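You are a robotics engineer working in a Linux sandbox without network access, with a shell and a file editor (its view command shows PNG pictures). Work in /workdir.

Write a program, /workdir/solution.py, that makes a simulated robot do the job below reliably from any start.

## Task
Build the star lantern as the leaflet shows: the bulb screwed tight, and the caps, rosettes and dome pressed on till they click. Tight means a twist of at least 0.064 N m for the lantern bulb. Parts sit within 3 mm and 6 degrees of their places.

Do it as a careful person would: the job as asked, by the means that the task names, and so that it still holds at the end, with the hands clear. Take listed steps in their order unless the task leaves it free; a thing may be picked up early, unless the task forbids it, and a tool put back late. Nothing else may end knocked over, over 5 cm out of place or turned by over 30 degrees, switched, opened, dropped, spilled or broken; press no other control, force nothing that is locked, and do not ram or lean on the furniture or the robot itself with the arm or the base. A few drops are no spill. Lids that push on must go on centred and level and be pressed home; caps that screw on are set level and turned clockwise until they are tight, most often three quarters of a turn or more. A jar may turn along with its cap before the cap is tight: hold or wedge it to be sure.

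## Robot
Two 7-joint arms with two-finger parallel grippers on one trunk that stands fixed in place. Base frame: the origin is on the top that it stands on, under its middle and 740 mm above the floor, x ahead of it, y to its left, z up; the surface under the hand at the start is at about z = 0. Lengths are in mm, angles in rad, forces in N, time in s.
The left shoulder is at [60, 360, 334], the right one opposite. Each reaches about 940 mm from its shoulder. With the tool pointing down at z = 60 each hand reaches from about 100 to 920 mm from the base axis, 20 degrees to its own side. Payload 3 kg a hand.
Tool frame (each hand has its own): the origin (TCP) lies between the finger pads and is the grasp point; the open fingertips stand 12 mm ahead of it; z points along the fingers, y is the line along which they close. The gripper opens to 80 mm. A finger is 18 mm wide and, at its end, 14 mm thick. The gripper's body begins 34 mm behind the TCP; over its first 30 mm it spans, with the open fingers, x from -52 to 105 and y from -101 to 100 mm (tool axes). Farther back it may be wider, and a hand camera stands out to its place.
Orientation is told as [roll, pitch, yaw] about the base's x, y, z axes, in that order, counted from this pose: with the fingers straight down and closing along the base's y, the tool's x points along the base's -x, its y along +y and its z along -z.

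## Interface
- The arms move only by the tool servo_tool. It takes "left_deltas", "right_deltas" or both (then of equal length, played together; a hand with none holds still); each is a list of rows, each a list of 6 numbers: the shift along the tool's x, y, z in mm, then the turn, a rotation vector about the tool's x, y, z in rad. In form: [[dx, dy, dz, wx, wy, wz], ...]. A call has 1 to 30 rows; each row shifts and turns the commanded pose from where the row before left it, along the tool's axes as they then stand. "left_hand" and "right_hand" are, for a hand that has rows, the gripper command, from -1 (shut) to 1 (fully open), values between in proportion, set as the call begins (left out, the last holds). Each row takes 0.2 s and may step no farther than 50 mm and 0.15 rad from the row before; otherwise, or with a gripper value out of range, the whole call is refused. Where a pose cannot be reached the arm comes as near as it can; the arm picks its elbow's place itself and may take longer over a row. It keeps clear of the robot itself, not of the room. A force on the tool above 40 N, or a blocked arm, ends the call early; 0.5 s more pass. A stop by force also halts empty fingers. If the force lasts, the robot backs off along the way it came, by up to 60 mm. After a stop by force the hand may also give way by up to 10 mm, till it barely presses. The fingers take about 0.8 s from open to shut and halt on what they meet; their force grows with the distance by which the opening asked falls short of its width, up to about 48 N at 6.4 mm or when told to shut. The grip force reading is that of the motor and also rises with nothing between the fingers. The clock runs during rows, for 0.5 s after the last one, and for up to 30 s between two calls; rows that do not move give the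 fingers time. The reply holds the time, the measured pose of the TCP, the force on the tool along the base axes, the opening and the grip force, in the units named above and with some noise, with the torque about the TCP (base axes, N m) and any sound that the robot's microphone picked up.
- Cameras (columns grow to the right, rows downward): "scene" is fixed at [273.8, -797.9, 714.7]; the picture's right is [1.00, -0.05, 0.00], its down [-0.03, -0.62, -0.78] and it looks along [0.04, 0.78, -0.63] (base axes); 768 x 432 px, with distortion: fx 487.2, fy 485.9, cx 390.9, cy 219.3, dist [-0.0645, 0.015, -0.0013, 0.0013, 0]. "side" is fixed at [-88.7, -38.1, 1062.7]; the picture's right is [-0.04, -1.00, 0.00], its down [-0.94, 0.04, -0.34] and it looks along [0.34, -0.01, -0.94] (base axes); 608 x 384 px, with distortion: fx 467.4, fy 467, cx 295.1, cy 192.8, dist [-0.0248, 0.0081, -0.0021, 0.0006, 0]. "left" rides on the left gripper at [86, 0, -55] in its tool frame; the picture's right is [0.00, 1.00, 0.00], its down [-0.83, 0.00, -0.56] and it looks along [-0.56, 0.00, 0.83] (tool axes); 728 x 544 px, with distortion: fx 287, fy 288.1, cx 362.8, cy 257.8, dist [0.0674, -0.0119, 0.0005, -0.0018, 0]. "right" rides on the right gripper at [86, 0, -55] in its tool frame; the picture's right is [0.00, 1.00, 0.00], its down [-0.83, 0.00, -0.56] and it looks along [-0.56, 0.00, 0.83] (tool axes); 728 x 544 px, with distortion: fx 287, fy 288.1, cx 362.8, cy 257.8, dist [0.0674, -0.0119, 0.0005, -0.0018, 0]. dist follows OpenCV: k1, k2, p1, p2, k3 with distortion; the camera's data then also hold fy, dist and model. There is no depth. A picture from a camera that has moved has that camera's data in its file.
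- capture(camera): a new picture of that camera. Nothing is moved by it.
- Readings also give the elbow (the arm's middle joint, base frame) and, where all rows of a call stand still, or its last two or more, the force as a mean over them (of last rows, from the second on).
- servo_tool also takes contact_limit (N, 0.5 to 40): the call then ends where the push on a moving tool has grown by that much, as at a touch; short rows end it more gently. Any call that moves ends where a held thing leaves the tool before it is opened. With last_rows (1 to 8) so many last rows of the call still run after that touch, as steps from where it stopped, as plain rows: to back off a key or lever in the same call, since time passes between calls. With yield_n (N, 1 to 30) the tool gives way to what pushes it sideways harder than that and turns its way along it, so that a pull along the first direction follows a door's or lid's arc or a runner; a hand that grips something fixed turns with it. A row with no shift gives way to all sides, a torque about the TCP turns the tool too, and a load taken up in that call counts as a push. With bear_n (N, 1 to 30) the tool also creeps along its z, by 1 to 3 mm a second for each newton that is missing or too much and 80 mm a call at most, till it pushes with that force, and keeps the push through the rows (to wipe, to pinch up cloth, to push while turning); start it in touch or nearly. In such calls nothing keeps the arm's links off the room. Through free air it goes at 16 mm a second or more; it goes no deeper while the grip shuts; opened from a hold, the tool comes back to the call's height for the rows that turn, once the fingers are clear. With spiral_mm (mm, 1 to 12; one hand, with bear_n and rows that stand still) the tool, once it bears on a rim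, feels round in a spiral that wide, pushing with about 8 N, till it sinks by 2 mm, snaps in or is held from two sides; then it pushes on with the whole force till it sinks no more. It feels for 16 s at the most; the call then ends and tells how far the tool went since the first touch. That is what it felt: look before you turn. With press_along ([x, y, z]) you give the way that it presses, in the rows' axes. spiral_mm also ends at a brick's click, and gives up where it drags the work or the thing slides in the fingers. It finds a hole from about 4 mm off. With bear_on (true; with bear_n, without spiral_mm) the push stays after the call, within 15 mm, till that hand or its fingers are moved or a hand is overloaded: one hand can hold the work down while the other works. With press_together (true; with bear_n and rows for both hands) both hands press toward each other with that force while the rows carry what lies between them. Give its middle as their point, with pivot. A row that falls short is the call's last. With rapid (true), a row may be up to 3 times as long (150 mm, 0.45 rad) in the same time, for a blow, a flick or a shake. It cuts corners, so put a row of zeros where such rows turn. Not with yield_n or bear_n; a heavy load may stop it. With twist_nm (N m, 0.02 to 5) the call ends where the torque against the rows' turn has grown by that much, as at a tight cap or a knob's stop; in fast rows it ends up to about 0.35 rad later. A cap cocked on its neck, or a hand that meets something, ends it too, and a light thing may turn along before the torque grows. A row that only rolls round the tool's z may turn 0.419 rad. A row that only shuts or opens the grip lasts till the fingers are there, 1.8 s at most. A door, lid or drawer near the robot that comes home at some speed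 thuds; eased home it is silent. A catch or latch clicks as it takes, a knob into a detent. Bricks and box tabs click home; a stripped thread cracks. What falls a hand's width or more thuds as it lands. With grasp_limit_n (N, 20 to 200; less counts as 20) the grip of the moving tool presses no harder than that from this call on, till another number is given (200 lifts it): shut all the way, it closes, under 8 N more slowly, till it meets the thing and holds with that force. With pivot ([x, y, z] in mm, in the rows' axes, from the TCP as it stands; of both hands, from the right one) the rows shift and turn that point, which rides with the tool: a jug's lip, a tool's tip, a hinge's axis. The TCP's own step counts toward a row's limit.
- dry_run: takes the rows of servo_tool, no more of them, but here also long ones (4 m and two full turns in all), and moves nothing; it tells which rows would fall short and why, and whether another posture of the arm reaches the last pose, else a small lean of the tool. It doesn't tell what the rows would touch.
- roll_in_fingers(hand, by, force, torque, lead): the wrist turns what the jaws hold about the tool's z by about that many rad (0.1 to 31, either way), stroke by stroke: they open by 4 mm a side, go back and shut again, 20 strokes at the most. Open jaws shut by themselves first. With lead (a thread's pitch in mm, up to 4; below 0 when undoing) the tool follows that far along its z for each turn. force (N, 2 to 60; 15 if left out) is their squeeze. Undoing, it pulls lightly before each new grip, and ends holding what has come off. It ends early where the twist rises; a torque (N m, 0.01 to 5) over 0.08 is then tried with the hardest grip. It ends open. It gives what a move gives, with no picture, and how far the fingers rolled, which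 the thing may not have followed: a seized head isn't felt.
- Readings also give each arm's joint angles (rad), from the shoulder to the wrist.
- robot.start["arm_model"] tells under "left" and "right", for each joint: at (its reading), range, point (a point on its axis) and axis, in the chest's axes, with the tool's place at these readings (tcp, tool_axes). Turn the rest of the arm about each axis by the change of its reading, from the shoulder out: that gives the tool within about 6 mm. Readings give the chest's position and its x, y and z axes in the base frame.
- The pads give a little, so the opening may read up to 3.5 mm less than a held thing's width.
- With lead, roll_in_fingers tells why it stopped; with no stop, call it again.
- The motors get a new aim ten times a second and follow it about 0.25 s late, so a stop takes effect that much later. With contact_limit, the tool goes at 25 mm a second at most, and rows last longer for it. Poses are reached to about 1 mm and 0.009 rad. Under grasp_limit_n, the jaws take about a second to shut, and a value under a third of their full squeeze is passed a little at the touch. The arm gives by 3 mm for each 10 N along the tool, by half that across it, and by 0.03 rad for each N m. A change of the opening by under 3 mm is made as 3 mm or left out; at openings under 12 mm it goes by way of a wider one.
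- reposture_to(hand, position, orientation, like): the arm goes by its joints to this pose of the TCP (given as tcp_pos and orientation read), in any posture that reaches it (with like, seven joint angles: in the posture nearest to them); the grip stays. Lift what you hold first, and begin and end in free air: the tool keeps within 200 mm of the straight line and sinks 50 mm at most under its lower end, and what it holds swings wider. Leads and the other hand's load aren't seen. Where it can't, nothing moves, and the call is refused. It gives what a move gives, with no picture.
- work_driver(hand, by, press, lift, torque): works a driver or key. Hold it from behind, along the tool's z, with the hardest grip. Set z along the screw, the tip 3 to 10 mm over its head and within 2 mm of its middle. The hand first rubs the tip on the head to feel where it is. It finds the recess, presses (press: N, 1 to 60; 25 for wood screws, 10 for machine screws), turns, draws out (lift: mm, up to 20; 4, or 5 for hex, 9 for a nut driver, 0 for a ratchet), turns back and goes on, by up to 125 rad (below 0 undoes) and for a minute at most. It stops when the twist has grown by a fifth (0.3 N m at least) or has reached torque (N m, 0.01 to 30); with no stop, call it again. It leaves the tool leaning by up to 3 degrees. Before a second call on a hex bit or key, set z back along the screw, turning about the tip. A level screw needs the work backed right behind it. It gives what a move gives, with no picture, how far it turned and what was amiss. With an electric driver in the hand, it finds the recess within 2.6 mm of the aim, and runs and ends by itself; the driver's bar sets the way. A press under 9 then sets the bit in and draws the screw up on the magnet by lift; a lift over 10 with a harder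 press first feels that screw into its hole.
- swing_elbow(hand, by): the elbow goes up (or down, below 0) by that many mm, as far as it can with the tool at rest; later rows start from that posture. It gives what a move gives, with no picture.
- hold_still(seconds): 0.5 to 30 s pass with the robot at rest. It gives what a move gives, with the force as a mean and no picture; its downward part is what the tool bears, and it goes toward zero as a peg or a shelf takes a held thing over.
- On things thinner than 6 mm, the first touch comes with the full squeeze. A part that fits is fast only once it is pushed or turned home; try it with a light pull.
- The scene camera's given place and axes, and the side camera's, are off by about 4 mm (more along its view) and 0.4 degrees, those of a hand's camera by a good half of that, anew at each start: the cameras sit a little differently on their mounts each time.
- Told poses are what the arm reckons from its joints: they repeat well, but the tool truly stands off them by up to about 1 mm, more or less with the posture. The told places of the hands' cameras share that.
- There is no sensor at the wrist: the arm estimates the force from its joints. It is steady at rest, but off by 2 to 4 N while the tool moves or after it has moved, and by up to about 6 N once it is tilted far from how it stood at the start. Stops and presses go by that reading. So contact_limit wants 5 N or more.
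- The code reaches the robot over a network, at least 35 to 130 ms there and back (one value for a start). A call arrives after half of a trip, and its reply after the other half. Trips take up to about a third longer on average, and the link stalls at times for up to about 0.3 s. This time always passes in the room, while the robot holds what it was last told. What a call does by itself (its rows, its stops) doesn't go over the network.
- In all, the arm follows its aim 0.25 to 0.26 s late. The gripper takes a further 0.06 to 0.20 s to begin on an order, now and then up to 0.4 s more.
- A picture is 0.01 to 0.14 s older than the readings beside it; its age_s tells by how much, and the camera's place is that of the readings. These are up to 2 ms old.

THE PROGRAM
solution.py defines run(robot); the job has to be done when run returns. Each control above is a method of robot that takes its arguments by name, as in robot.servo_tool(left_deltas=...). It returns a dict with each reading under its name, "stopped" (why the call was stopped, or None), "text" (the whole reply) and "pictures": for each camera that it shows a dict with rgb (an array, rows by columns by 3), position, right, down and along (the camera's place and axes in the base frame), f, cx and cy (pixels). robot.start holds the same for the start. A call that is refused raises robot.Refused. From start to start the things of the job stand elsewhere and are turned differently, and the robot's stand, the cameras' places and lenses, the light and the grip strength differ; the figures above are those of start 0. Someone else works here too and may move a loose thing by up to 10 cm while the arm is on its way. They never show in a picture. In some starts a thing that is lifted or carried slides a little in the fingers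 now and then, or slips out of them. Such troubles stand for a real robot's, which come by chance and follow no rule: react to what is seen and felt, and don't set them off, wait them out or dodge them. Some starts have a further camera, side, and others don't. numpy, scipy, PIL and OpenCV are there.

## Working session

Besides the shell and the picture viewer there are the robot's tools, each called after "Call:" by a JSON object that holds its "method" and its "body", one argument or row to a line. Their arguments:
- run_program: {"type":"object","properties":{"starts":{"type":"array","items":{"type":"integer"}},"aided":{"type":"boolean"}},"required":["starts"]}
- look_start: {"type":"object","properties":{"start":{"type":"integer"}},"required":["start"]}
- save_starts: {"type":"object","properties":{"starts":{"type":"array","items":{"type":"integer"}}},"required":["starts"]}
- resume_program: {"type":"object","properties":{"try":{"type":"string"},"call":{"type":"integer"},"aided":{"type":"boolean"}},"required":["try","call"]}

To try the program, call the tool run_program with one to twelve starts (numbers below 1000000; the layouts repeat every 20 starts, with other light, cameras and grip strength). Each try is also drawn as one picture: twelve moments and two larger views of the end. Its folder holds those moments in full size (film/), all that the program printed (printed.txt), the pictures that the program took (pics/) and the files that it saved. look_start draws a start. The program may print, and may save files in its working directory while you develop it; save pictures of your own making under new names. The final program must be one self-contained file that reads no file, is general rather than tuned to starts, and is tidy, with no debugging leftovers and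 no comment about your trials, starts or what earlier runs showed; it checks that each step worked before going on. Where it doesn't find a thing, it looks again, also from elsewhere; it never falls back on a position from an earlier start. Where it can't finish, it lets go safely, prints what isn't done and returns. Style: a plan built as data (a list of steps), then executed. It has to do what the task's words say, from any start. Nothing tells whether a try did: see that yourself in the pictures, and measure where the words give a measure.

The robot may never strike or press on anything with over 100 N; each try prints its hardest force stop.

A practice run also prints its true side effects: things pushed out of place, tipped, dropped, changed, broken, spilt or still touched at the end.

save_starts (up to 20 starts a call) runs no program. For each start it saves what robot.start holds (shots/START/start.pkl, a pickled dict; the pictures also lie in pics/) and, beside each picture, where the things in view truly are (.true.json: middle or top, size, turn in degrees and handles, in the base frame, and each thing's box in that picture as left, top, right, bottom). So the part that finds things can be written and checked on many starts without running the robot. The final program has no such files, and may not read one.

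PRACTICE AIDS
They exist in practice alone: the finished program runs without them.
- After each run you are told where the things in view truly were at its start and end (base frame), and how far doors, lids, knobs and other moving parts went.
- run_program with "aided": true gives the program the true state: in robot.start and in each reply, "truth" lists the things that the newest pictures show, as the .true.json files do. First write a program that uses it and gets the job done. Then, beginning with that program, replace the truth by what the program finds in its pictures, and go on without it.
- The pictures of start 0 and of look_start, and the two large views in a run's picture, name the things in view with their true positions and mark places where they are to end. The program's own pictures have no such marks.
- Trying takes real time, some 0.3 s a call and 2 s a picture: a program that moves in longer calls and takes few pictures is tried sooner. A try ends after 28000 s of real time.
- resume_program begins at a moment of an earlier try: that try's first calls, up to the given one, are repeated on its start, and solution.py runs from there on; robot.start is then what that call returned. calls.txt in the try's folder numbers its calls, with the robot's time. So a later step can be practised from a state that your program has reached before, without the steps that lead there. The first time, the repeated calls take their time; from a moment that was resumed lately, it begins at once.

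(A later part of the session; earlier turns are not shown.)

```bash
cd /workdir; cat dev/arm.py
```

```text
# --------------------------------------------------------------------------- clearance

def filled(xs, ys, zs, step):
    axes = [np.linspace(low, high, int(abs(high - low) / step) + 2) for low, high in (xs, ys, zs)]
    return np.stack(np.meshgrid(*axes), -1).reshape(-1, 3)


HAND_POINTS = np.vstack([filled((-23, 31), (-102, 102), (-95, -34), 8), filled((-53, -23), (-32, 32), (-100, -36), 8),
                         filled((31, 106), (-25, 25), (-85, -36), 8), filled((-62, 62), (-62, 62), (-320, -100), 30)])
FINGER_POINTS = np.vstack([filled((-9, 9), (0, 14), (0, 12), 4), filled((-10, 10), (0, 21), (-12, 0), 5),
                           filled((-12, 12), (0, 29), (-34, -12), 6)])
LEANS = np.radians([0, 12, 22, 30, 36, 42, 48, 53])
PINCH_LEANS, SET_DOWN_LEANS = np.radians([-24, -12, 0, 15, 30, 44, 66]), np.radians([-24, 44])
STEEPEST_SEATING = np.radians(37)
FINGER_PLAY, PINCH_PLAY = 11, 7


def hand_points(opening, load=None):
    """Points that fill the hand and what it holds, in the tool frame."""
    finger = FINGER_POINTS + (0, opening / 2, 0)
    points = [HAND_POINTS, finger, finger * (1, -1, 1)]
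    if load:
        points += [corners for corners, _ in placed([hole(0)] + load.part.shape, load.pose)]
    return np.vstack(points)


def tip_drop(lean):
    """How far the lowest corner of the fingers lies under the TCP."""
    return 12 * np.cos(lean) + 9 * abs(np.sin(lean))


def skin(shape):
    """Points strewn closely over the solids of a shape."""
    faces = np.vstack([points[ConvexHull(points).simplices] for points, paint in shape if paint != HOLE])
    points = np.linspace(faces, np.roll(faces, 1, 1), 40).reshape(-1, 3)
    return points[np.unique((points / 1.5).round(), axis=0, return_index=True)[1]]


def judge_pinch(points):
    """How the jaws would meet points given in the tool frame: middle, width and cost. None if they wouldn't hold."""
    x, y, z = points.T
    between, near = points[(np.abs(x) < 8) & (np.abs(z) < 10.5)], y[(np.abs(x) < 12) & (z < 14)]
    if len(between) < 20 or z.min() < -30:
        return None
    sides = between[:, 1].min(), between[:, 1].max()
    width = sides[1] - sides[0]
    first, second = (between[np.abs(between[:, 1] - side) < 1].mean(0)[::2] for side in sides)
    taper, skew = np.ptp(near) - width, norm(first - second) / (width + 1)
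    if taper > 2.5 or skew > .35 or not 6 < width < 70:
        return None
    return np.mean(sides), width, taper + 3 * skew + (norm(first + second) / 18) ** 3


def righting_lean(hold):
    """The lean at which a part held so stands most upright on the table, and the tilt that it then keeps."""
    axis = hold[:3, 2]
    lean = np.clip(np.arctan2(axis[0], -axis[2]), *SET_DOWN_LEANS)
    return lean, np.arccos(np.clip(axis @ (np.sin(lean), 0, -np.cos(lean)), -1, 1))


def tilt_cost(part, tilt):
    """What it costs to let go of a part at this tilt. Unless it falls upright, it is best laid flat on its side."""
    tipping = .75 * np.arctan2(part.width, part.top)
    return 3 * (max(tilt, .15) if tilt < tipping else tipping + .3 + abs(tilt - TURN / 4))


class Obstacles:
    """A map of heights that the hand has to stay above."""
    MARGINS = (2, 5, 9)

    def __init__(self, ground, solids):
        heights = ground.heights.copy()
        for points, _ in sorted(solids, key=lambda solid: solid[0][:, 2].max()):
            outline = cv2.convexHull(np.round(points[:, :2] - MAP_CORNER).astype(np.int32))
            cv2.fillConvexPoly(heights, outline, float(points[:, 2].max()))
        self.widened = [cv2.dilate(heights, disc(margin)) for margin in self.MARGINS]

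    def margin(self, points, aims, headroom=1):
        """The sideways room (mm) that the points keep at all the aims; 0 if they touch something."""
        places = np.vstack([apply(aim_pose(aim), points) for aim in aims])
        cells, z = cell_of(places), places[:, 2] - headroom
        return max([0] + [margin for margin, heights in zip(self.MARGINS, self.widened) if (z > heights[cells]).all()])


# --------------------------------------------------------------------------- arms

Load = namedtuple("Load", "part pose")
STILL = [[0.0] * 6]


class Arm:
    """One arm with its gripper and camera."""

    def __init__(self, robot, side):
        model = robot.start["arm_model"][side]
        self.robot, self.side, self.sign = robot, side, 1 if side == "left" else -1
        self.shoulder = np.add(model["point"][1], robot.start["chest position"])
        self.yaw_range = np.sort(np.multiply(model["range"][6], self.sign)) + (.35, -.35)
        self.mount, self.gains, self.calibrated = np.eye(4), np.ones(3), False
        self.load, self.clicks, self.trail = None, 0, []
        self.read(robot.start)
        self.sent = self.pose.copy()

    def read(self, reply):
        side = self.side
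        self.pose = make_pose(reply[side + "_tcp_pos"])
        self.pose[:3, :3] = Rotation.from_euler("xyz", reply[side + "_orientation"]).as_matrix() * (-1, 1, -1)
        self.opening, self.push = reply[side + "_gripper_width"], reply[side + "_ft_force"][2]
        return reply

    def call(self, control, **arguments):
        """Uses one of the robot's controls and listens for a click."""
        try:
            reply = getattr(self.robot, control)(**arguments)
        except self.robot.Refused as refusal:
            raise Setback("the robot refused: %s" % refusal)
        heard = [text for text in reply["text"].splitlines() if text.startswith("heard")]
        self.clicks += any("snap" in text or "click" in text for text in heard)
        return reply

    @property
    def aim(self):
        """Where the hand was last sent."""
        return self.aim_for(self.sent)

    @property
    def z(self):
        return self.pose[2, 3]

    # What the arm can reach

    def azimuth(self, place):
        return np.arctan2(place[1] - self.shoulder[1], place[0] - self.shoulder[0])

    def aim_for(self, pose):
        """The aim for a pose of the tool, with the yaw that the wrist can take."""
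        return aim_of(pose, self.azimuth(pose[:2, 3]) + self.yaw_range.mean())

    def twist(self, aim):
        return aim[3] - self.azimuth(aim)

    def stretch(self, aim):
        """About how far the wrist is from the shoulder. The elbow folds no closer than 213 mm."""
        back = -aim_pose(aim)[:3, 2]
        inward = np.r_[-polar(1, self.azimuth(aim)), 0]
        inward -= back * (back @ inward)
        return norm(aim[:3] + 210 * back + 88 * inward / norm(inward) - self.shoulder)

    def may_reach(self, aim):
        return self.yaw_range[0] < self.twist(aim) < self.yaw_range[1] and self.stretch(aim) > 205

    def outward(self, aim):
        """The aim, moved away from the arm's foot until the elbow has room."""
        aim = aim.copy()
        while self.stretch(aim) < 232:
            aim[:2] += polar(5, self.azimuth(aim))
        return aim

    def reaches(self, *ways):
        """Whether the robot expects to get along these ways, one after the other."""
        aims = [aim for way in ways for aim in way[::-1][::-(-len(way) * len(ways) // 28)][::-1]]
        try:
            return "every row is in reach" in self.call("dry_run", **{self.side + "_deltas": self.rows(aims)})["text"]
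        except Setback:
            return False

    # Moving

    def rows(self, aims):
        """Rows that lead through the aims, rounded as the robot takes them."""
        rows, pose = [], self.sent
        for aim in aims:
            step = inv(pose) @ aim_pose(aim)
            shift, turn = step[:3, 3].round(1), Rotation.from_matrix(step[:3, :3]).as_rotvec().round(3)
            rows.append([*shift.tolist(), *turn.tolist()])
            pose = pose @ make_pose(shift, turn)
        return rows

    def servo(self, rows, opening=None, **options):
        options[self.side + "_deltas"] = rows
        if opening is not None:
            options[self.side + "_hand"] = float(np.clip(opening / 40 - 1, -1, 1))
        reply = self.read(self.call("servo_tool", **options))
        for row in rows:
            self.sent = self.sent @ make_pose(row[:3], row[3:])
        return reply["stopped"] or ("out of reach" if "out of reach" in reply["text"] else None)

    def catch_up(self):
        """Corrects the reckoned command by the measured pose: large differences fully, small ones in part."""
        shift = self.pose[:3, 3] - self.sent[:3, 3]
        turn = Rotation.from_matrix(self.sent[:3, :3].T @ self.pose[:3, :3]).as_rotvec()
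        self.sent = self.sent @ make_pose(turn=turn * (1 if norm(turn) > .012 else .25))
        self.sent[:3, 3] += shift * np.where(np.abs(shift) > 1.5, 1, .25)

    def move(self, aims, stride=45, **options):
        """Moves through the aims in straight lines. Returns why it was stopped, or None."""
        aims = [step for start, goal in zip([self.aim, *aims], aims) for step in line(start, goal, stride, .135)]
        rows, stopped = self.rows(aims) + STILL, None
        while rows and not stopped:
            stopped, rows = self.servo(rows[:30], **options), rows[30:]
        self.catch_up()
        return stopped

    def go(self, aims, **options):
        """Moves through free air, and makes sure that the hand and its load arrive."""
        stopped = self.move(aims, **options)
        if not stopped and norm(self.aim[:3] - aims[-1][:3]) > 1.5:
            stopped = self.move(aims[-1:], **options)
        self.check_load()
        if stopped or norm(self.aim[:3] - aims[-1][:3]) > 4:
            raise Setback("the %s hand didn't get where it was sent" % self.side)
        if len(aims) > 2:
            self.trail = aims[:-1]

    def back_off(self):
        """Gets away from whatever the hand was doing: upward, or else back the way it came."""
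        if not self.load:
            self.open(min(80, self.opening + FINGER_PLAY))
        if self.move([raised(self.aim, 30), self.outward(raised(self.aim, 60))], stride=15):
            self.move(self.trail[::-1])

    def approach(self, way, **options):
        """Goes along a way, and on its last leg feels for anything unforeseen."""
        self.go(way[:-1], **options)
        self.go(way[-1:], stride=10, contact_limit=12)

    def creep(self, goal, limit=8, stride=2.5):
        """Goes slowly to the goal or till something is touched. Returns how far from it the hand stopped."""
        for _ in range(2):
            touched = self.move([goal], stride, contact_limit=limit)
            if touched:
                self.sent[2, 3] = self.z
            if touched or norm(self.pose[:3, 3] - goal[:3]) < 6:
                break
        self.check_load()
        return norm(self.pose[:3, 3] - goal[:3])

    def lower(self, low, high, limit, stride):
        """Goes straight down to the height low or till a touch. One above high counts only if it repeats."""
        last = np.inf
        while True:
            self.creep(raised(self.aim, low - self.aim[2]), limit, stride)
            if not high < self.z < last - 1.5:
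                return
            last = self.z

    def press(self, force, lowest):
        """Pushes down in short steps till a click, the force or the lowest height, then eases off."""
        clicks, most, stopped = self.clicks, self.push + force, None
        while not stopped and self.clicks == clicks and self.push < most and lowest < self.z < self.aim[2] + 16:
            stopped = self.servo(self.rows([raised(self.aim, -1.5)]) + STILL)
        if stopped:
            self.sent = self.pose.copy()
        else:
            self.move([raised(self.aim, self.z - self.aim[2])])

    def feel_for_hole(self):
        """Bears down and searches in a spiral. True if the load sank or is held from its sides."""
        outcome = self.servo(STILL * 5, bear_n=9, spiral_mm=4, press_along=(-self.pose[2, :3]).tolist())
        self.sent = self.pose.copy()
        self.check_load()
        return "it sank" in str(outcome)

    def wiggle(self, swing, force=10):
        """Bears down while the load is rocked about its axis and moved in a small circle."""
        pivot = upright(*(self.pose @ self.load.pose)[:3, 3])
        turns = [upright(*polar(.7, k * TURN / 6), 0, swing * np.sin(k * TURN / 8) * (k + 8) / 32) for k in range(24)]
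        aims = [self.aim_for(pivot @ turn @ inv(pivot) @ self.sent) for turn in turns] + [self.aim]
        self.servo(STILL * 2 + self.rows(aims), bear_n=force, press_along=(-self.pose[2, :3]).tolist())
        self.catch_up()
        self.check_load()

    def roll(self, angle, torque):
        """Turns what stands between the fingers along its thread. True if the twist reached the torque."""
        reply = self.call("roll_in_fingers", hand=self.side, by=angle, force=10, torque=torque, lead=BULB_LEAD)
        self.read(reply)
        self.sent = self.pose.copy()
        return "torque asked for" in reply["text"]

    # Fingers and camera

    def open(self, opening):
        self.load = None
        self.servo(STILL * 3, opening)
        self.catch_up()

    def shut(self, squeeze):
        self.servo(STILL * 7, 0, grasp_limit_n=squeeze)
        self.catch_up()

    def check_load(self):
        if self.load and self.opening < self.load.part.width - 5:
            name, self.load = self.load.part.name, None
            raise Setback("the %s left the fingers" % name)

    def carried(self):
        return placed(self.load.part.shape, self.pose @ self.load.pose) if self.load else []

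    def look(self):
        picture = self.call("capture", camera=self.side)["pictures"][self.side]
        return View(picture, self.mount, placed(finger_shape(self.opening), self.pose), self.gains)

    def balance_colours(self):
        """Takes the camera's colour cast out by the table's colour."""
        view = self.look()
        table = view.rgb[view.shows(TABLE)]
        if len(table) > 10000:
            tint = np.median(table, 0)
            self.gains *= TABLE_TINT * tint[1] / tint
```

```bash
cd /workdir; sed -n 1,400p dev/job.py
```

```text
# --------------------------------------------------------------------------- the job

# seat: the part's pose on the frame. clear: how far over its seat it is free of everything.
# rest: how far over its seat it may come to rest once it is on its peg or in its socket.
# side: the arm that fetches it. fasten: what is done once it has been lowered to its seat.
Step = namedtuple("Step", "name part seat clear rest side fasten")

ATTEMPTS = 14
CARRY_Z = 62
MARGIN_COSTS = {2: 1.2, 5: .4, 9: 0}


class Job:
    """The two arms and what is known about the table."""

    def __init__(self, robot):
        self.robot = robot
        self.arms = {side: Arm(robot, side) for side in ("right", "left")}
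        self.frame = self.ground = self.astray = None
        self.leaflet, self.loose, self.done, self.failed_grasps = [], [], [], []

    # What is where

    def lantern(self, left_out=None):
        """The frame with the parts that are on it."""
        parts = [solid for step in self.done if step is not left_out for solid in placed(step.part.shape, step.seat)]
        return placed(FRAME + parts, self.frame)

    def scenery(self):
        return self.lantern() + placed(LOOP, self.frame) + self.leaflet

    def solids(self, *left_out):
        """All that stands on the table, without the loose parts at these poses."""
        return self.scenery() + [solid for part, pose in self.loose if not any(pose is other for other in left_out)
                                 for solid in placed(part.shape, pose)]

    def floor(self):
        """A map of the heights that nothing loose can lie under."""
        heights = cv2.erode(np.minimum(self.ground.heights, TRAY_Z), disc(5))
        return cv2.circle(heights, tuple(map(int, self.frame[:2, 3] - MAP_CORNER)), 120, FLOOR_Z, -1)

    def obstacles(self, *left_out):
        return Obstacles(self.ground, self.solids(*left_out) + POST)

    def follow_frame(self, view, hiding=(), search=False):
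        """Brings the frame's pose up to date. With search, it may have been moved far."""
        pose = fit_frame([view], self.frame, self.lantern()[len(FRAME):] + list(hiding))
        if pose is None and search:
            pose = find_frame(view, hiding)
            if pose is not None:
                turned = turn_to_loop([view], pose)
                change = yaw_of(self.frame) - yaw_of(pose)
                pose = pose @ upright(0, 0, 0, change - wrap(change, TURN / 5)) if turned is None else turned
        if pose is not None:
            self.frame = pose
        return pose is not None

    @staticmethod
    def lookouts(arm):
        """Aims from which the camera looks straight down, first on the arm's own tray."""
        places = ((420, 280, 0), (400, 60, 0), (400, 470, 0), (520, 330, .3), (330, 160, -.7))
        return [np.array([x, arm.sign * y, 300, arm.sign * yaw, .6]) for x, y, yaw in places]

    def look_round(self, arm, lookout):
        """Looks at the table. Returns the view and whether the frame was seen."""
        self.travel(arm, lookout, opening=None if arm.load else 80)
        view = arm.look()
        frame_seen = self.follow_frame(view, arm.carried(), search=True)
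        self.ground = Ground(view, self.scenery() + arm.carried(), self.ground)
        return view, frame_seen

    def survey(self, arm, lookout):
        """Looks at the table and returns the loose parts that it shows."""
        found = find_parts(self.look_round(arm, lookout)[0], self.ground, self.scenery() + arm.carried())
        self.loose = found + [(part, pose) for part, pose in self.loose if not self.ground.seen[cell_of(pose[:2, 3])]
                              and all(norm(pose[:2, 3] - other[:2, 3]) > 20 for _, other in found)]
        return found

    def look_from(self, arm, aims):
        """Views from those of the aims that the hand can get to."""
        views = []
        for aim in map(arm.outward, np.array(aims)):
            way = self.route(arm, self.obstacles(), hand_points(80), arm.aim, aim)
            if way and arm.reaches(way):
                arm.go(way, opening=80)
                views.append(arm.look())
        return views

    def get_bearings(self):
        """Finds the frame, its loop and the leaflet."""
        for arm in self.arms.values():
            arm.go([np.r_[arm.aim[:2], 350, arm.aim[3:]]])
        self.park(self.arms["left"])
        views = []
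        for lookouts in zip(*(self.lookouts(arm) for arm in self.arms.values())):
            for arm, lookout in zip(self.arms.values(), lookouts):
                arm.go([lookout], opening=80)
                arm.balance_colours()
                views.append(arm.look())
                self.park(arm)
            for view in views[::-1]:
                pose = find_frame(view)
                self.frame = None if pose is None else turn_to_loop(views, pose)
                if self.frame is not None:
                    self.leaflet = find_leaflet(views, self.frame)
                    self.ground = Ground(view, self.scenery())
                    return
        raise Setback("the frame and its loop weren't found")

    def calibrate(self, arm):
        """Learns how the camera sits on the hand by looking at the frame from several sides."""
        for lookout in self.lookouts(arm):
            if self.look_round(arm, lookout)[1]:
                break
        middle = self.frame[:2, 3]
        views = self.look_from(arm, [[*middle + (60, 0), 250, 0, .3]] + [
            [*middle + polar(30, yaw), 115, yaw, 0] for yaw in np.array([0, -1.3, -2.6]) * arm.sign])
        if len(views) < 2:
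            raise Setback("the frame can't be looked at closely")
        flat = upright(*middle, 0, yaw_of(self.frame))
        found = fit(views, FRAME, flat, (5, 5, 0, .003, .003, .1), self.lantern()[len(FRAME):],
                    (9, 9, 6, 4, 3, 3), (3, 3, 3, .005, .005, .005))
        if found.share < .65:
            raise Setback("the frame didn't look the same from all sides")
        self.frame, arm.mount, arm.calibrated = found.pose, found.mount, True

    # Getting about

    @staticmethod
    def route(arm, obstacles, points, start, goal):
        """The lowest clear way up from start, across, and down to goal. None if there is none."""
        hang = max(aim[2] - apply(aim_pose(aim), points)[:, 2].min() for aim in (start, goal))
        for height in CARRY_Z + hang + np.array([0, 25, 60, 130, 220]):
            first, last = (arm.outward(np.r_[aim[:2], max(aim[2], height), aim[3:]]) for aim in (start, goal))
            across = [arm.outward(aim) for aim in line(first, last)]
            ends = line(start, first, 10) + line(last, goal, 10)
            fine = [aim for pair in zip([first] + across, across) for aim in line(*pair, 12, .08)]
            if obstacles.margin(points, fine, headroom=8) >= 9 and obstacles.margin(points, ends):
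                return [first, *across, goal]
        return None

    def travel(self, arm, goal, opening=None):
        points = hand_points(max(opening or 0, arm.opening), arm.load)
        way = self.route(arm, self.obstacles(), points, arm.aim, goal)
        arm.go(way or [arm.outward(np.r_[aim[:2], 320, aim[3:]]) for aim in (arm.aim, goal)] + [goal], opening=opening)

    def other_than(self, arm):
        return self.arms["right" if arm.side == "left" else "left"]

    def park(self, arm):
        goal = np.array([340, arm.sign * 570, 330, 0, 0])
        if norm(arm.aim - goal) > 10:
            if arm.aim[2] < 280:
                self.travel(arm, goal)
            else:
                arm.go([arm.outward(aim) for aim in line(arm.aim, goal)])

    # Choosing a grasp

    def awkwardness(self, arm, aim):
        """The cost of a grasp for a twisted wrist, a cramped elbow and earlier failures of its like."""
        failures = sum(norm((aim - other)[:3]) < 20 and norm((aim - other)[3:]) < .4 for other in self.failed_grasps)
        return .25 * abs(arm.twist(aim)) + max(0, 225 - arm.stretch(raised(aim, 25))) / 20 + failures

    def grasps(self, arm, part, pose, obstacles):
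        """Aims at which the hand can grip a standing part, as (cost, aim).

        A steep hand may stay a little short. A point's boss has ten sides, and is best held by its flats.
        """
        points, choices = hand_points(part.width + FINGER_PLAY), []
        stances = [(lean, 0) for lean in LEANS] + [(lean, 6) for lean in LEANS[-3:]]
        for lean, short in stances[:1] if part is BULB else stances:
            for k in range(0, 20, 2 if part is ROSETTE else 1):
                yaw, on_corners = yaw_of(pose) + k * TURN / 20, k % 2 * (part.turns == 1)
                place = pose[:3, 3] + (*polar(short, yaw), part.tips + tip_drop(lean))
                aim = arm.aim_for(aim_pose([*place, yaw, lean]))
                if arm.may_reach(aim) and (lean == 0 or abs(arm.twist(aim)) < 1.25):
                    margin = obstacles.margin(points, [aim])
                    if margin:
                        cost = 3 * lean + short / 12 + 1.5 * on_corners + MARGIN_COSTS[margin]
                        choices.append((cost + self.awkwardness(arm, aim), aim))
        return choices

    def pinches(self, arm, part, pose, obstacles):
        """Ways to pinch a part however it lies, as (cost, hover, aim, width), the best for righting it first."""
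        points, choices = apply(pose, skin(part.shape)), []
        offsets = [(x, 0, z) for x in (0, -4, 4, -7, 7) for z in (0, 4, 7, 9, 10.5)]
        anchors = apply(pose, np.outer((.2, .5, .75), (0, 0, part.top)))
        for yaw in np.arctan2(pose[1, 2], pose[0, 2]) + np.arange(24) * TURN / 24:
            for lean in PINCH_LEANS:
                axes = aim_pose([0, 0, 0, yaw, lean])
                turned, tilt = points @ axes[:3, :3], righting_lean(axes.T @ pose)[1]
                for place in (anchor @ axes[:3, :3] - offset for anchor in anchors for offset in offsets):
                    pinch = judge_pinch(turned - place)
                    if pinch:
                        middle, width, cost = pinch
                        aim = arm.aim_for(axes @ make_pose(place + (0, middle, 0)))
                        hover = arm.aim_for(axes @ make_pose((place[0], place[1] + middle, turned[:, 2].min() - 17)))
                        cost += tilt_cost(part, tilt) + .5 * abs(lean) + self.awkwardness(arm, aim)
                        choices.append((cost, hover, aim, width))
        clear = []
        for cost, hover, aim, width in choices:
            natural = arm.may_reach(aim) and (aim[4] < 1 or abs(arm.twist(aim)) < .6)
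            margin = natural and obstacles.margin(hand_points(width + PINCH_PLAY), [aim])
            if margin:
                clear.append((cost + MARGIN_COSTS[margin] / 2, hover, aim, width))
        return sorted(clear, key=lambda choice: choice[0])

    def seatings(self, arm, step, hold, obstacles):
        """Aims at which a part held so lies on its seat, the best first."""
        points, choices = hand_points(step.part.width + FINGER_PLAY), []
        for yaw in np.arange(step.part.turns) * TURN / step.part.turns:
            aim = arm.aim_for(self.frame @ step.seat @ upright(0, 0, 0, yaw) @ inv(hold))
            natural = aim[4] < .15 or aim[4] < STEEPEST_SEATING and abs(arm.twist(aim)) < 1.25
            if natural and arm.may_reach(aim) and arm.stretch(raised(aim, step.clear)) > 225:
                margin = obstacles.margin(points, [aim], headroom=.5)
                if margin:
                    choices.append((.25 * abs(arm.twist(aim)) + MARGIN_COSTS[margin], aim))
        return sorted(choices, key=lambda choice: choice[0])

    def choose_grasp(self, arm, part, pose, obstacles, step=None):
        """The best grasp with its way there: if possible, one from which the step's seat can be reached."""
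        choices = []
        for cost, aim in self.grasps(arm, part, pose, obstacles):
            choices.append((cost + 4, aim, False))
            seatings = self.seatings(arm, step, inv(aim_pose(aim)) @ pose, obstacles) if step else []
            choices += [(cost + more, aim, True) for more, _ in seatings[:1]]
        points, out_of_reach = hand_points(part.width + FINGER_PLAY), []
        for _, aim, to_seat in sorted(choices, key=lambda choice: choice[0]):
            if len(out_of_reach) < 40 and not any(aim is other for other in out_of_reach):
                hover = raised(aim, part.top - part.tips + 6)
                outlook = arm.outward(np.r_[hover[:2] + polar(50 * (aim[4] < .3), aim[3]), 105, aim[3:]])
                ways = [self.route(arm, obstacles, points, *ends) for ends in ((arm.aim, outlook), (outlook, hover))]
                inward, load = np.r_[polar(-5, arm.azimuth(aim)), 0, 0, 0], Load(part, inv(aim_pose(aim)) @ pose)
                if not (all(ways) and arm.reaches(*ways, [hover + inward], [aim + inward])):
                    out_of_reach.append(aim)
                elif not to_seat or self.way_to_seat(arm, step, load, hover, obstacles):
                    return aim, ways
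        return None

    def way_to_seat(self, arm, step, load, start, obstacles):
        """A way from start to just over the step's seat for a hand with that load. None if there is none."""
        for _, aim in self.seatings(arm, step, load.pose, obstacles)[:6]:
            way = self.route(arm, obstacles, hand_points(load.part.width, load), start, raised(aim, step.clear))
            if way and arm.reaches(way, [aim]):
                return way
        return None

    # Handling parts

    def find(self, arm, part):
        """The poses of the loose parts of a kind, the easiest to take first."""
        def difficulty(pose):
            failures = sum(norm(pose[:2, 3] - aim[:2]) < 20 for aim in self.failed_grasps)
            return failures, -norm(pose[:2, 3] - arm.shoulder[:2])

        for lookout in self.lookouts(arm):
            poses = [pose for other, pose in self.survey(arm, lookout) if other is part]
            if poses:
                return sorted(poses, key=difficulty)
        self.astray = part
        raise Setback("no %s was found" % part.name)

    def forget(self, part, pose):
        """Takes a part off the map. It counts as astray until it is fastened or put down."""
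        self.loose, self.astray = [found for found in self.loose if found[1] is not pose], part

    def grip(self, arm, part, pose, grasp):
        """Moves in on a part from close by, shuts the fingers on it and lifts it."""
        self.failed_grasps.append(grasp)
        if arm.creep(grasp) > 3:
            raise Setback("the fingers met something beside the %s" % part.name)
        arm.shut(part.squeeze)
        if abs(arm.opening - part.width) > 3.5:
            raise Setback("the fingers didn't close on the %s" % part.name)
        arm.load = Load(part, inv(arm.pose) @ pose)
        arm.go([raised(arm.aim, part.top - part.tips + 6)], stride=10)
        self.failed_grasps.pop()

    def pick(self, arm, part, pose, grasp, ways):
        """Takes a standing part, after two closer looks on the way to it."""
        self.forget(part, pose)
        others, hand, views = self.solids(), inv(pose) @ aim_pose(grasp), []

        def look_again(guess, reaches):
            views.append(arm.look())
            found = fit(views, part.shape, guess, (6, 6, 1, 0, 0, .1 * (part.turns < 20)), others, reaches)
            coloured = coverage(views[-1], part.shape, found.pose, part.paint, others, shade=True)[0]
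            if found.share < .45 or coloured < .55:
                self.failed_grasps.append(grasp)
                raise Setback("the %s isn't where it was" % part.name)
            return found.pose

        arm.go(ways[0], opening=part.width + FINGER_PLAY)
        pose = look_again(pose, WIDE_REACHES)
        correction = arm.aim_for(pose @ hand) - grasp
        arm.approach([aim + correction for aim in ways[1]], stride=20)
        pose = look_again(pose, WIDE_REACHES[1:])
        grasp = arm.aim_for(pose @ hand)
        arm.go([np.r_[grasp[:2], arm.aim[2], grasp[3:]]])
        self.grip(arm, part, pose, grasp)
        arm.load.pose[1, 3] = 0

    def set_down(self, arm):
        """Puts the load on bare table as upright as it goes, where the hand can take it again from above."""
        part, hold = arm.load
        obstacles, points = self.obstacles(), hand_points(part.width + FINGER_PLAY, arm.load)
        lean, tilt = righting_lean(hold)
        height = -apply(aim_pose([0, 0, 0, 0, lean]), points)[:, 2].min()
        room = cv2.distanceTransform(self.ground.bare.astype(np.uint8), cv2.DIST_L2, 5)
        spots = (np.argwhere(room[::10, ::10] > 30) * 10)[:, ::-1] + MAP_CORNER
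        aims = [np.r_[spot, height, arm.azimuth(spot), lean] for spot in spots
                if 330 < norm(spot - arm.shoulder[:2]) < 580 and abs(arm.azimuth(spot)) < .7]
        for aim in sorted(aims, key=lambda aim: norm(aim[:2] - arm.aim[:2]) - 8 * min(room[cell_of(aim)], 60)):
            later = [np.r_[aim[:2], max(height, 40) + 20, aim[3], each] for each in (0, PINCH_LEANS[-1] * (tilt > .5))]
            if arm.stretch(raised(aim, 60)) > 250 and obstacles.margin(points, [raised(aim, 2), *later]) >= 9:
                way = self.route(arm, obstacles, points, arm.aim, raised(aim, 20))
                if way and arm.reaches(way, [aim]):
                    arm.approach(way)
                    arm.lower(height - 4, height + 2, limit=6, stride=2)
                    self.release(arm, part)
                    self.astray = None
                    return
        raise Setback("there is no room to put the %s down" % part.name)

    def rescue(self, arm, part, pose):
        """Takes a part from however it lies and puts it on bare table, turned toward upright."""
        self.forget(part, pose)
        obstacles = self.obstacles()
        for _, hover, aim, width in self.pinches(arm, part, pose, obstacles)[:150]:
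            points = hand_points(width + PINCH_PLAY)
            free = obstacles.margin(points, line(hover, aim, 5))
            way = free and self.route(arm, obstacles, points, arm.aim, hover)
            if way and arm.reaches(way, [aim]):
                arm.approach(way, opening=width + PINCH_PLAY)
                self.grip(arm, part._replace(width=width, squeeze=25), pose, aim)
                self.set_down(arm)
                self.astray = part
                return
        raise Setback("the %s can't be gripped where it is" % part.name)

    def find_stray(self, arm, part):
        """The pose of a part that got away, looked for first near the hand. None if it isn't seen."""
        near = arm.aim[:2]
        ahead = arm.azimuth(near)
        first = arm.outward(np.r_[near + polar(50, ahead), 170, ahead, .6])
        for lookout in [first] * arm.reaches([first]) + self.lookouts(arm):
            spots = find_strays(self.look_round(arm, lookout)[0], self.ground, part, self.solids())
            for spot in sorted(spots, key=lambda spot: norm(spot - near))[:2]:
                views = self.look_from(arm, [[*spot, 75 + 1.3 * part.top, arm.azimuth(spot) + turn, 0]
                                             for turn in (-1.5, 1.5, 0)])
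                if len(views) > 1:
                    self.follow_frame(views[-1])
                    pose = search_pose(views, part, spot, self.solids(), self.floor())
                    if pose is not None:
                        return pose
        return None

    def retrieve(self, arm):
        """Deals with the part that is astray. True if it had to be moved."""
        part = self.astray
        pose = None if part is BULB else self.find_stray(arm, part)
        if pose is None or pose[2, 2] > np.cos(.16) and pose[2, 3] < TRAY_Z + 5:
            self.astray = None
            return False
        self.rescue(arm, part, pose)
        return True

    @staticmethod
    def release(arm, part):
        arm.open(part.width + FINGER_PLAY)
        arm.go([raised(arm.aim, part.top - part.tips + 8)], stride=10)

    def fetch(self, arm, step):
        """Takes a part for the step. A neighbour that is in the hand's way is first put aside."""
        poses = self.find(arm, step.part)
        for pose in poses:
            choice = self.choose_grasp(arm, step.part, pose, self.obstacles(pose), step)
            if choice:
                return self.pick(arm, step.part, pose, *choice)
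        neighbours = sorted(self.loose, key=lambda found: norm(found[1][:2, 3] - poses[0][:2, 3]))
        for part, pose in neighbours[1:5]:
            if self.choose_grasp(arm, step.part, poses[0], self.obstacles(poses[0], pose)):
                choice = self.choose_grasp(arm, part, pose, self.obstacles(pose))
                if choice:
                    self.pick(arm, part, pose, *choice)
                    return self.set_down(arm)
        if step.part is BULB:
            raise Setback("the bulb can't be gripped where it is")
        return self.rescue(arm, step.part, poses[0])

    def seat_aim(self, arm, step):
        """The aim nearest to the hand's yaw at which the load lies on its seat."""
        turns = np.arange(step.part.turns) * TURN / step.part.turns
        aims = [arm.aim_for(self.frame @ step.seat @ upright(0, 0, 0, yaw) @ inv(arm.load.pose)) for yaw in turns]
        return min(aims, key=lambda aim: abs(aim[3] - arm.aim[3]))

    def bring(self, arm, step):
        """Carries the load over its seat. If this grip doesn't allow that, puts it down and returns False."""
        way = self.way_to_seat(arm, step, arm.load, arm.aim, self.obstacles())
```

```bash
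cd /workdir; sed -n 400,600p dev/job.py; cat dev/dbg.py; cat dev/off.py; cat dev/x7.py; cat lg.sh pv.sh
```

```text
        way = self.way_to_seat(arm, step, arm.load, arm.aim, self.obstacles())
        if way:
            arm.approach(way)
        elif step.part is not BULB:
            self.set_down(arm)
        return bool(way)

    def see_frame(self, arm):
        if not self.follow_frame(arm.look(), arm.carried()):
            raise Setback("the frame isn't where it was")

    def insert(self, arm, step):
        """Lines the load up by sight and lowers it onto its peg or into its socket."""
        self.see_frame(arm)
        goal = self.seat_aim(arm, step)
        arm.go([raised(goal, step.clear)])
        arm.lower(goal[2] - 2, goal[2] + step.rest, limit=8, stride=2)
        sunk = arm.clicks or arm.z - goal[2] < step.rest or arm.feel_for_hole()
        if not arm.clicks:
            self.see_frame(arm)
            if not sunk or norm(self.off_seat(arm, step)[:2]) > 4.5:
                raise Setback("the %s missed its seat" % step.name)

    def off_seat(self, arm, step):
        """Where the load is, counted from its seat, if it hasn't slid in the fingers."""
        return (inv(self.frame @ step.seat) @ arm.pose @ arm.load.pose)[:3, 3]

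    def feel_top(self, arm, step, opening=0):
        """Touches the top of the step's part with the fingertips. Returns how much too high it stands."""
        seat = self.frame @ step.seat
        obstacles, points = self.obstacles(), hand_points(opening)
        aims = [arm.aim_for(aim_pose([*seat[:2, 3], seat[2, 3] + step.part.top + 12.3, arm.aim[3] + turn, 0]))
                for turn in (0, .6, -.6, 1.2, -1.2, 1.8, -1.8)]
        for aim in aims:
            if arm.may_reach(aim) and obstacles.margin(points, [raised(aim, 10)]):
                arm.go([np.r_[arm.aim[:2], max(arm.aim[2], aim[2] + 16), arm.aim[3:]], raised(aim, 16)])
                arm.servo(STILL * 5, opening, grasp_limit_n=20)
                arm.lower(aim[2] - 4, aim[2] + 2, limit=6, stride=1.5)
                return arm.z - aim[2]
        raise Setback("the top of the %s can't be reached" % step.name)

    # Fastening

    def screw(self, arm, step):
        """Turns the bulb in until it is tight, and feels whether it is down in its socket."""
        bulb = step.part
        for again in range(3):
            arm.open(bulb.width + 8)
            if again:
                arm.creep(raised(arm.aim, bulb.tips - bulb.top - 15))
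            tight = any(arm.roll(9, BULB_TORQUE) for _ in range(4))
            self.release(arm, bulb)
            self.follow_frame(arm.look(), placed(bulb.shape, self.frame @ step.seat))
            excess = self.feel_top(arm, step)
            arm.go([raised(arm.aim, 15)])
            if excess < -2.5:
                raise Setback("the bulb isn't in its socket")
            if tight and excess < 2.5:
                return
        raise Setback("the bulb doesn't get tight")

    def settle(self, arm, step):
        """Works a star point down between the ribs of its cell. In doubt, feels how high it lies."""
        for swing in (.08, .18):
            if self.off_seat(arm, step)[2] > 2.5:
                arm.wiggle(swing)
        doubtful = self.off_seat(arm, step)[2] > 2.5
        self.release(arm, step.part)
        if doubtful:
            if self.feel_top(arm, step, opening=12) > 2.5:
                raise Setback("the %s rests on the ribs" % step.name)
            arm.go([raised(arm.aim, 20)])

    def click(self, arm, step):
        """Presses a part home, first in the grip and then, if need be, with the fingertips."""
        seat_z = (self.frame @ step.seat)[2, 3]
        if arm.clicks == 0:
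            arm.press(24, seat_z + step.part.tips + tip_drop(arm.aim[4]) - 2.5)
        self.release(arm, step.part)
        for force in (30, 45):
            if arm.clicks == 0:
                self.feel_top(arm, step)
                arm.press(force, seat_z + step.part.top + 12 - 3)
                arm.go([raised(arm.aim, 15)])
        if arm.clicks == 0:
            raise Setback("the %s didn't click" % step.name)

    # Carrying out the plan

    def attempt(self, arm, step):
        """One go at a step. False if it only put a part down in a better place."""
        if not arm.calibrated:
            self.calibrate(arm)
        if arm.load:
            self.survey(arm, self.lookouts(arm)[0])
            if step.part is not BULB:
                self.set_down(arm)
                self.astray = step.part
        elif not (self.astray and self.retrieve(arm)):
            self.fetch(arm, step)
        if not (arm.load and self.bring(arm, step)):
            return False
        arm.clicks = 0
        self.insert(arm, step)
        step.fasten(self, arm, step)
        return True

    def carry_out(self, step):
        """Works at a step until it is done. False if it can't be."""
        arm, self.failed_grasps = self.arms[step.side], []
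        for _ in range(ATTEMPTS):
            try:
                self.park(self.other_than(arm))
                if self.attempt(arm, step):
                    self.done.append(step)
                    self.astray = None
                    return True
            except Setback as setback:
                print("%s: %s" % (step.name, setback))
                arm.back_off()
        return False

    def let_go(self):
        for arm in self.arms.values():
            if arm.load:
                self.set_down(arm)

    def look_over(self):
        """Looks at the lantern from above and strikes out the steps whose parts aren't in their places."""
        if self.done:
            arm = self.arms[self.done[-1].side]
            self.park(self.other_than(arm))
            view, _ = self.look_round(arm, arm.outward(np.r_[self.frame[:2, 3] + (70, 0), 200, 0, .6]))
            seen = [coverage(view, step.part.shape, self.frame @ step.seat, step.part.paint, self.lantern(step))
                    for step in self.done]
            self.done = [step for step, (share, area) in zip(self.done, seen) if share > .5 or area < 60]

    def clear_hands(self):
        for arm in self.arms.values():
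            self.park(arm)


def make_plan():
    """The leaflet's steps, in its order."""
    def on_peg(radius, fifths, z, yaw=0.0):
        return upright(0, 0, 0, fifths * TURN / 5) @ upright(radius, 0, z, yaw)

    plan = [Step("bulb", BULB, upright(0, 0, FLOOR_Z), 36, 8.5, "right", Job.screw)]
    plan += [Step(POINTS[k].name, POINTS[k], on_peg(TALL_PEG_RADIUS, k, FLOOR_Z), 39, 14, "left", Job.settle)
             for k in (0, 2, 4, 3, 1)]
    plan += [Step("cap %d" % (k + 1), CAP, on_peg(TALL_PEG_RADIUS, k, FLOOR_Z + 20), 19, 4, "right", Job.click)
             for k in range(5)]
    plan += [Step("rosette %d" % (k + 1), ROSETTE, on_peg(SHORT_PEG_RADIUS, k + .5, FLOOR_Z, TURN / 20), 21, 4,
                  "right", Job.click) for k in range(5)]
    return plan + [Step("dome", DOME, upright(0, 0, FLOOR_Z), 47, 4, "left", Job.click)]


def run(robot):
    plan, job = make_plan(), Job(robot)

    def build():
        job.get_bearings()
        for step in plan:
            if not job.carry_out(step):
                break

    for stage in (build, job.let_go, job.look_over, job.clear_hands):
        try:
            stage()
        except Setback as setback:
            print(setback)
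    done = [step.name for step in job.done]
    missing = [step.name for step in plan if step.name not in done]
    print("Not done: " + ", ".join(missing) if missing else "The lantern is built.")


# ---- development helpers
import pickle, re, time, traceback
LOG = open('log.txt', 'w')
np.set_printoptions(precision=2, suppress=True, linewidth=200)
def log(*a): print(re.sub(' +', ' ', ' '.join(map(str, a))).replace('[ ', '[').replace(' ]', ']'), file=LOG, flush=True)
STD = ('time', 'left_', 'right_', 'chest', 'left joints', 'right joints', 'stops so far')
def extra(rep): return ' | '.join(l for l in rep['text'].split('\n') if not l.startswith(STD)).replace('the force on the tool changed by as much as was asked; the commanded pose now lies on the row\'s line, as far along as the tool got', 'TOUCH')
def six(T): return np.r_[T[:3, 3], np.degrees(Rotation.from_matrix(T[:3, :3]).as_rotvec())]
N = [0]; LAST = [None]
_read = Arm.read
def read(self, reply):
    _read(self, reply)
    s = self.side
    log(f". #{N[0]} {reply['time']:.1f} {s[0]} {self.aim_for(self.pose)} w{self.opening} g{reply[s+'_finger_force']} F{np.array(reply[s+'_ft_force'])} {extra(reply)}")
    return reply
Arm.read = read
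_fit = fit
def fit(views, shape, pose, slack, *a, **k):
    r = _fit(views, shape, pose, slack, *a, **k)
    who = sys._getframe(1).f_code.co_name
    if who not in ('<genexpr>', 'find_parts'):
        log(f"~ #{N[0]} {who} {six(r.pose)} d{six(inv(pose) @ r.pose)} n{r.matched} s{r.share:.2f}")
    return r
import sys
def traced(name, show=lambda self, r, a: ''):
    f = getattr(Job, name); static = isinstance(Job.__dict__[name], staticmethod)
    def g(*a, **k):
        t = time.process_time(); log('>', name, *[x.name for x in a if isinstance(x, (Step, Part))])
        try: r = f(*a, **k)
        except Setback as e: log('! SETBACK', name, e); raise
        x = show(a[0], r, a)
        if x: log('<', name, x, f'cpu{time.process_time()-t:.1f}')
        return r
    setattr(Job, name, staticmethod(g) if static else g)
traced('survey', lambda s, r, a: ' '.join(f"{p.name[:3]}({T[0,3]:.0f},{T[1,3]:.0f})" for p, T in r))
traced('choose_grasp', lambda s, r, a: str(r and r[0]))
traced('off_seat', lambda s, r, a: str(r))
traced('find_stray', lambda s, r, a: 'None' if r is None else f"{apply(r, np.array([[14.6*(a[2].turns==1),0,a[2].top/2]]))[0]} tilt {np.degrees(np.arccos(r[2,2].clip(-1,1))):.0f}")
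traced('pinches', lambda s, r, a: f'{len(r)} ' + ' '.join(f'{c:.1f} {aim} w{w:.0f};' for c, _, aim, w in r[:2]))
traced('feel_top', lambda s, r, a: f'{r:.1f}')
traced('calibrate', lambda s, r, a: f'{six(a[1].mount)}')
traced('bring', lambda s, r, a: str(r))
for n in ('pick', 'set_down', 'insert', 'screw', 'settle', 'click', 'carry_out', 'rescue'): traced(n)
class Counted:
    def __init__(self, robot): self._r = robot
    def __getattr__(self, n):
        f = getattr(self._r, n)
        if n in ('start', 'Refused'): return f
        def g(**k):
            N[0] += 1
            try: r = f(**k)
            except self._r.Refused as e: log('! REFUSED', n, e); raise
            if n == 'dry_run' and 'every row' not in r['text']: log('? dry', r['text'][:140].replace('\n', ' '))
            return r
        return g
_run = run
def run(robot): _run(Counted(robot))

_shut = Arm.shut
_coverage = coverage
def coverage(*a, **k):
    r = _coverage(*a, **k)
    if sys._getframe(1).f_code.co_name in ('look_over', 'look_again'): log('COVER', a[3], round(r[0], 2), r[1])
    return r
_search = search_pose
def search_pose(views, part, spot, known, floor):
    r = _search(views, part, spot, known, floor)
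    T = LAST[0]; T = T['things'] if isinstance(T, dict) else T or []
    t = min([t for t in T if 'centre' in t and part.name.split()[0] in t['name']], key=lambda t: norm(spot - t['centre'][:2]), default=None)
    log('SEARCH', part.name, spot, r is not None, 'true', t and (t['centre'], t['tilt']))
    pickle.dump(dict(part=part.name, spot=spot, known=known, floor=floor.astype(np.float16), pose=r, truth=t, views=[v.n for v in views]), open('search_%03d.pkl' % N[0], 'wb'))
    return r
_look = Arm.look
def look(self):
    reply = self.call("capture", camera=self.side); LAST[:] = [reply.get('truth')]
    view = View(reply["pictures"][self.side], self.mount, placed(finger_shape(self.opening), self.pose), self.gains)
    pickle.dump(dict(gains=self.gains, side=self.side, pose=self.pose, mount=self.mount, opening=self.opening, load=self.load and (self.load.part.name, self.load.pose), truth=reply.get('truth')), open('look_%03d.pkl' % N[0], 'wb'))
    if self.load and reply.get('truth'):
        P = self.pose @ self.load.pose
        c = apply(P, np.array([[14.6 * (self.load.part.turns == 1), 0, self.load.part.top / 2]]))[0]
        T = reply['truth']; T = T['things'] if isinstance(T, dict) and 'things' in T else T
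        try:
            t = min([t for t in T if 'centre' in t], key=lambda t: norm(c - t['centre']))
            if norm(c - t['centre']) < 30: log('T', N[0], t['name'], self.pose[:3, :3].T @ (t['centre'] - c), t['tilt'], t['yaw'], np.degrees(yaw_of(P)).round(1))
        except Exception as e: log('T?', e, str(T)[:300])
    view.n = N[0]
    return view
Arm.look = look
import json,sys,os
import numpy as np,cv2
from PIL import Image
def pic(path):
    j=json.load(open(path+'.json')); j['rgb']=np.array(Image.open(path+'.png').convert('RGB')); return j
import glob,pickle
def looks(run):
    d=glob.glob('/workdir/runs/'+run+'*')[0]
    P=sorted(f[:-4] for f in glob.glob(d+'/pics/*.png') if not os.path.basename(f).startswith('000_'))
    P.sort(key=lambda f:int(os.path.basename(f).split('_')[0]))
    L=sorted(glob.glob(d+'/look_*.pkl'),key=lambda f:int(f[:-4].split('_')[-1]))
    assert len(P)==len(L),(len(P),len(L))
    return {int(l[:-4].split('_')[-1]):(p,l) for p,l in zip(P,L)}
def look(run,n):
    p,l=looks(run)[n]; m=pickle.load(open(l,'rb'))
    return View(pic(p),m['mount'],placed(finger_shape(m['opening']),m['pose']),m.get('gains',(1,1,1))),m
def load_src():
    return ''.join(open(f'/workdir/dev/{n}.py').read() for n in ('core','find','arm','job'))


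import os
S = int(os.getcwd().split('start')[-1]); rng = np.random.default_rng(S)
ATTEMPTS = 22
DROPS = {}
_bring = Job.bring
def bring(self, arm, step):
    if step.name not in DROPS:
        DROPS[step.name] = 0 if step.part is BULB else DOME_DROPS if step.part is DOME else int(rng.uniform() < P_DROP)
    way = DROPS[step.name] and self.way_to_seat(arm, step, arm.load, arm.aim, self.obstacles())
    if not way: return _bring(self, arm, step)
    DROPS[step.name] -= 1
    fine = [aim for a, b in zip(way, way[1:-1]) for aim in line(a, b, 10)]
    r = np.array([norm(aim[:2] - self.frame[:2, 3]) for aim in fine])
    ok = np.flatnonzero(r < (140 if rng.uniform() < (.75 if step.part is DOME else .3) else 999))
    at = fine[int(rng.choice(ok))] if len(ok) else fine[-1]
    j = max(1, int(np.argmin([norm(at - aim) for aim in way[:-1]])) - 1)
    arm.go(way[:j]); part, arm.load = arm.load.part, None
    arm.move(way[j:min(j + 2, len(way) - 1)] or [arm.aim], opening=part.width + 12)
    log('DROP', step.name, at[:3], 'r%.0f' % norm(at[:2] - self.frame[:2, 3]))
    raise Setback('injected drop r%.0f' % norm(at[:2] - self.frame[:2, 3]))
Job.bring = bring
_find_stray = Job.find_stray
MISSES = [0]
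def find_stray(self, arm, part):
    r = _find_stray(self, arm, part)
    MISSES[0] = MISSES[0] + 1 if r is None else 0
    if MISSES[0] >= 2: raise SystemExit('two misses')
    return r
Job.find_stray = find_stray
P_DROP, DOME_DROPS = .2, 3
#!/bin/bash
# lg.sh run_start [from-regex] [to-regex] : condensed log   (run_start like 012_start5)
f=$(ls -d /workdir/runs/$1* | head -1)/log.txt
awk -v a="$2" -v b="$3" 'a==""||$0~a{p=1} b!=""&&p&&$0~b{exit} p' $f | grep -v "^> \(survey\|choose_grasp\|off_seat\|find_stray\|pinches\|feel_top\|bring\|insert\)" | grep -v "^? dry" | sed 's/ cpu[0-9.]*//;s/stopped in row [0-9]* ([a-z]* hand): //'
#!/bin/bash
# pv.sh run cols scale n n n ... -> tmp/v.png montage of looks
cd /workdir; r=$1; c=$2; s=$3; shift 3
python3 - $r $c $s "$@" <<'P'
import sys; exec(open('/workdir/dev/off.py').read())
r,c,s,*ns=sys.argv[1:]; L=looks(r); c=int(c); s=float(s); ims=[]
for n in ns:
    im=cv2.imread(L[int(n)][0]+'.png'); im=cv2.resize(im,None,fx=s,fy=s,interpolation=cv2.INTER_CUBIC if s>1 else cv2.INTER_AREA)
    cv2.putText(im,n,(5,18),0,.6,(0,0,255),2); ims.append(im)
while len(ims)%c: ims.append(ims[0]*0)
cv2.imwrite('/workdir/tmp/v.png',np.vstack([np.hstack(ims[k:k+c]) for k in range(0,len(ims),c)]))
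P
```

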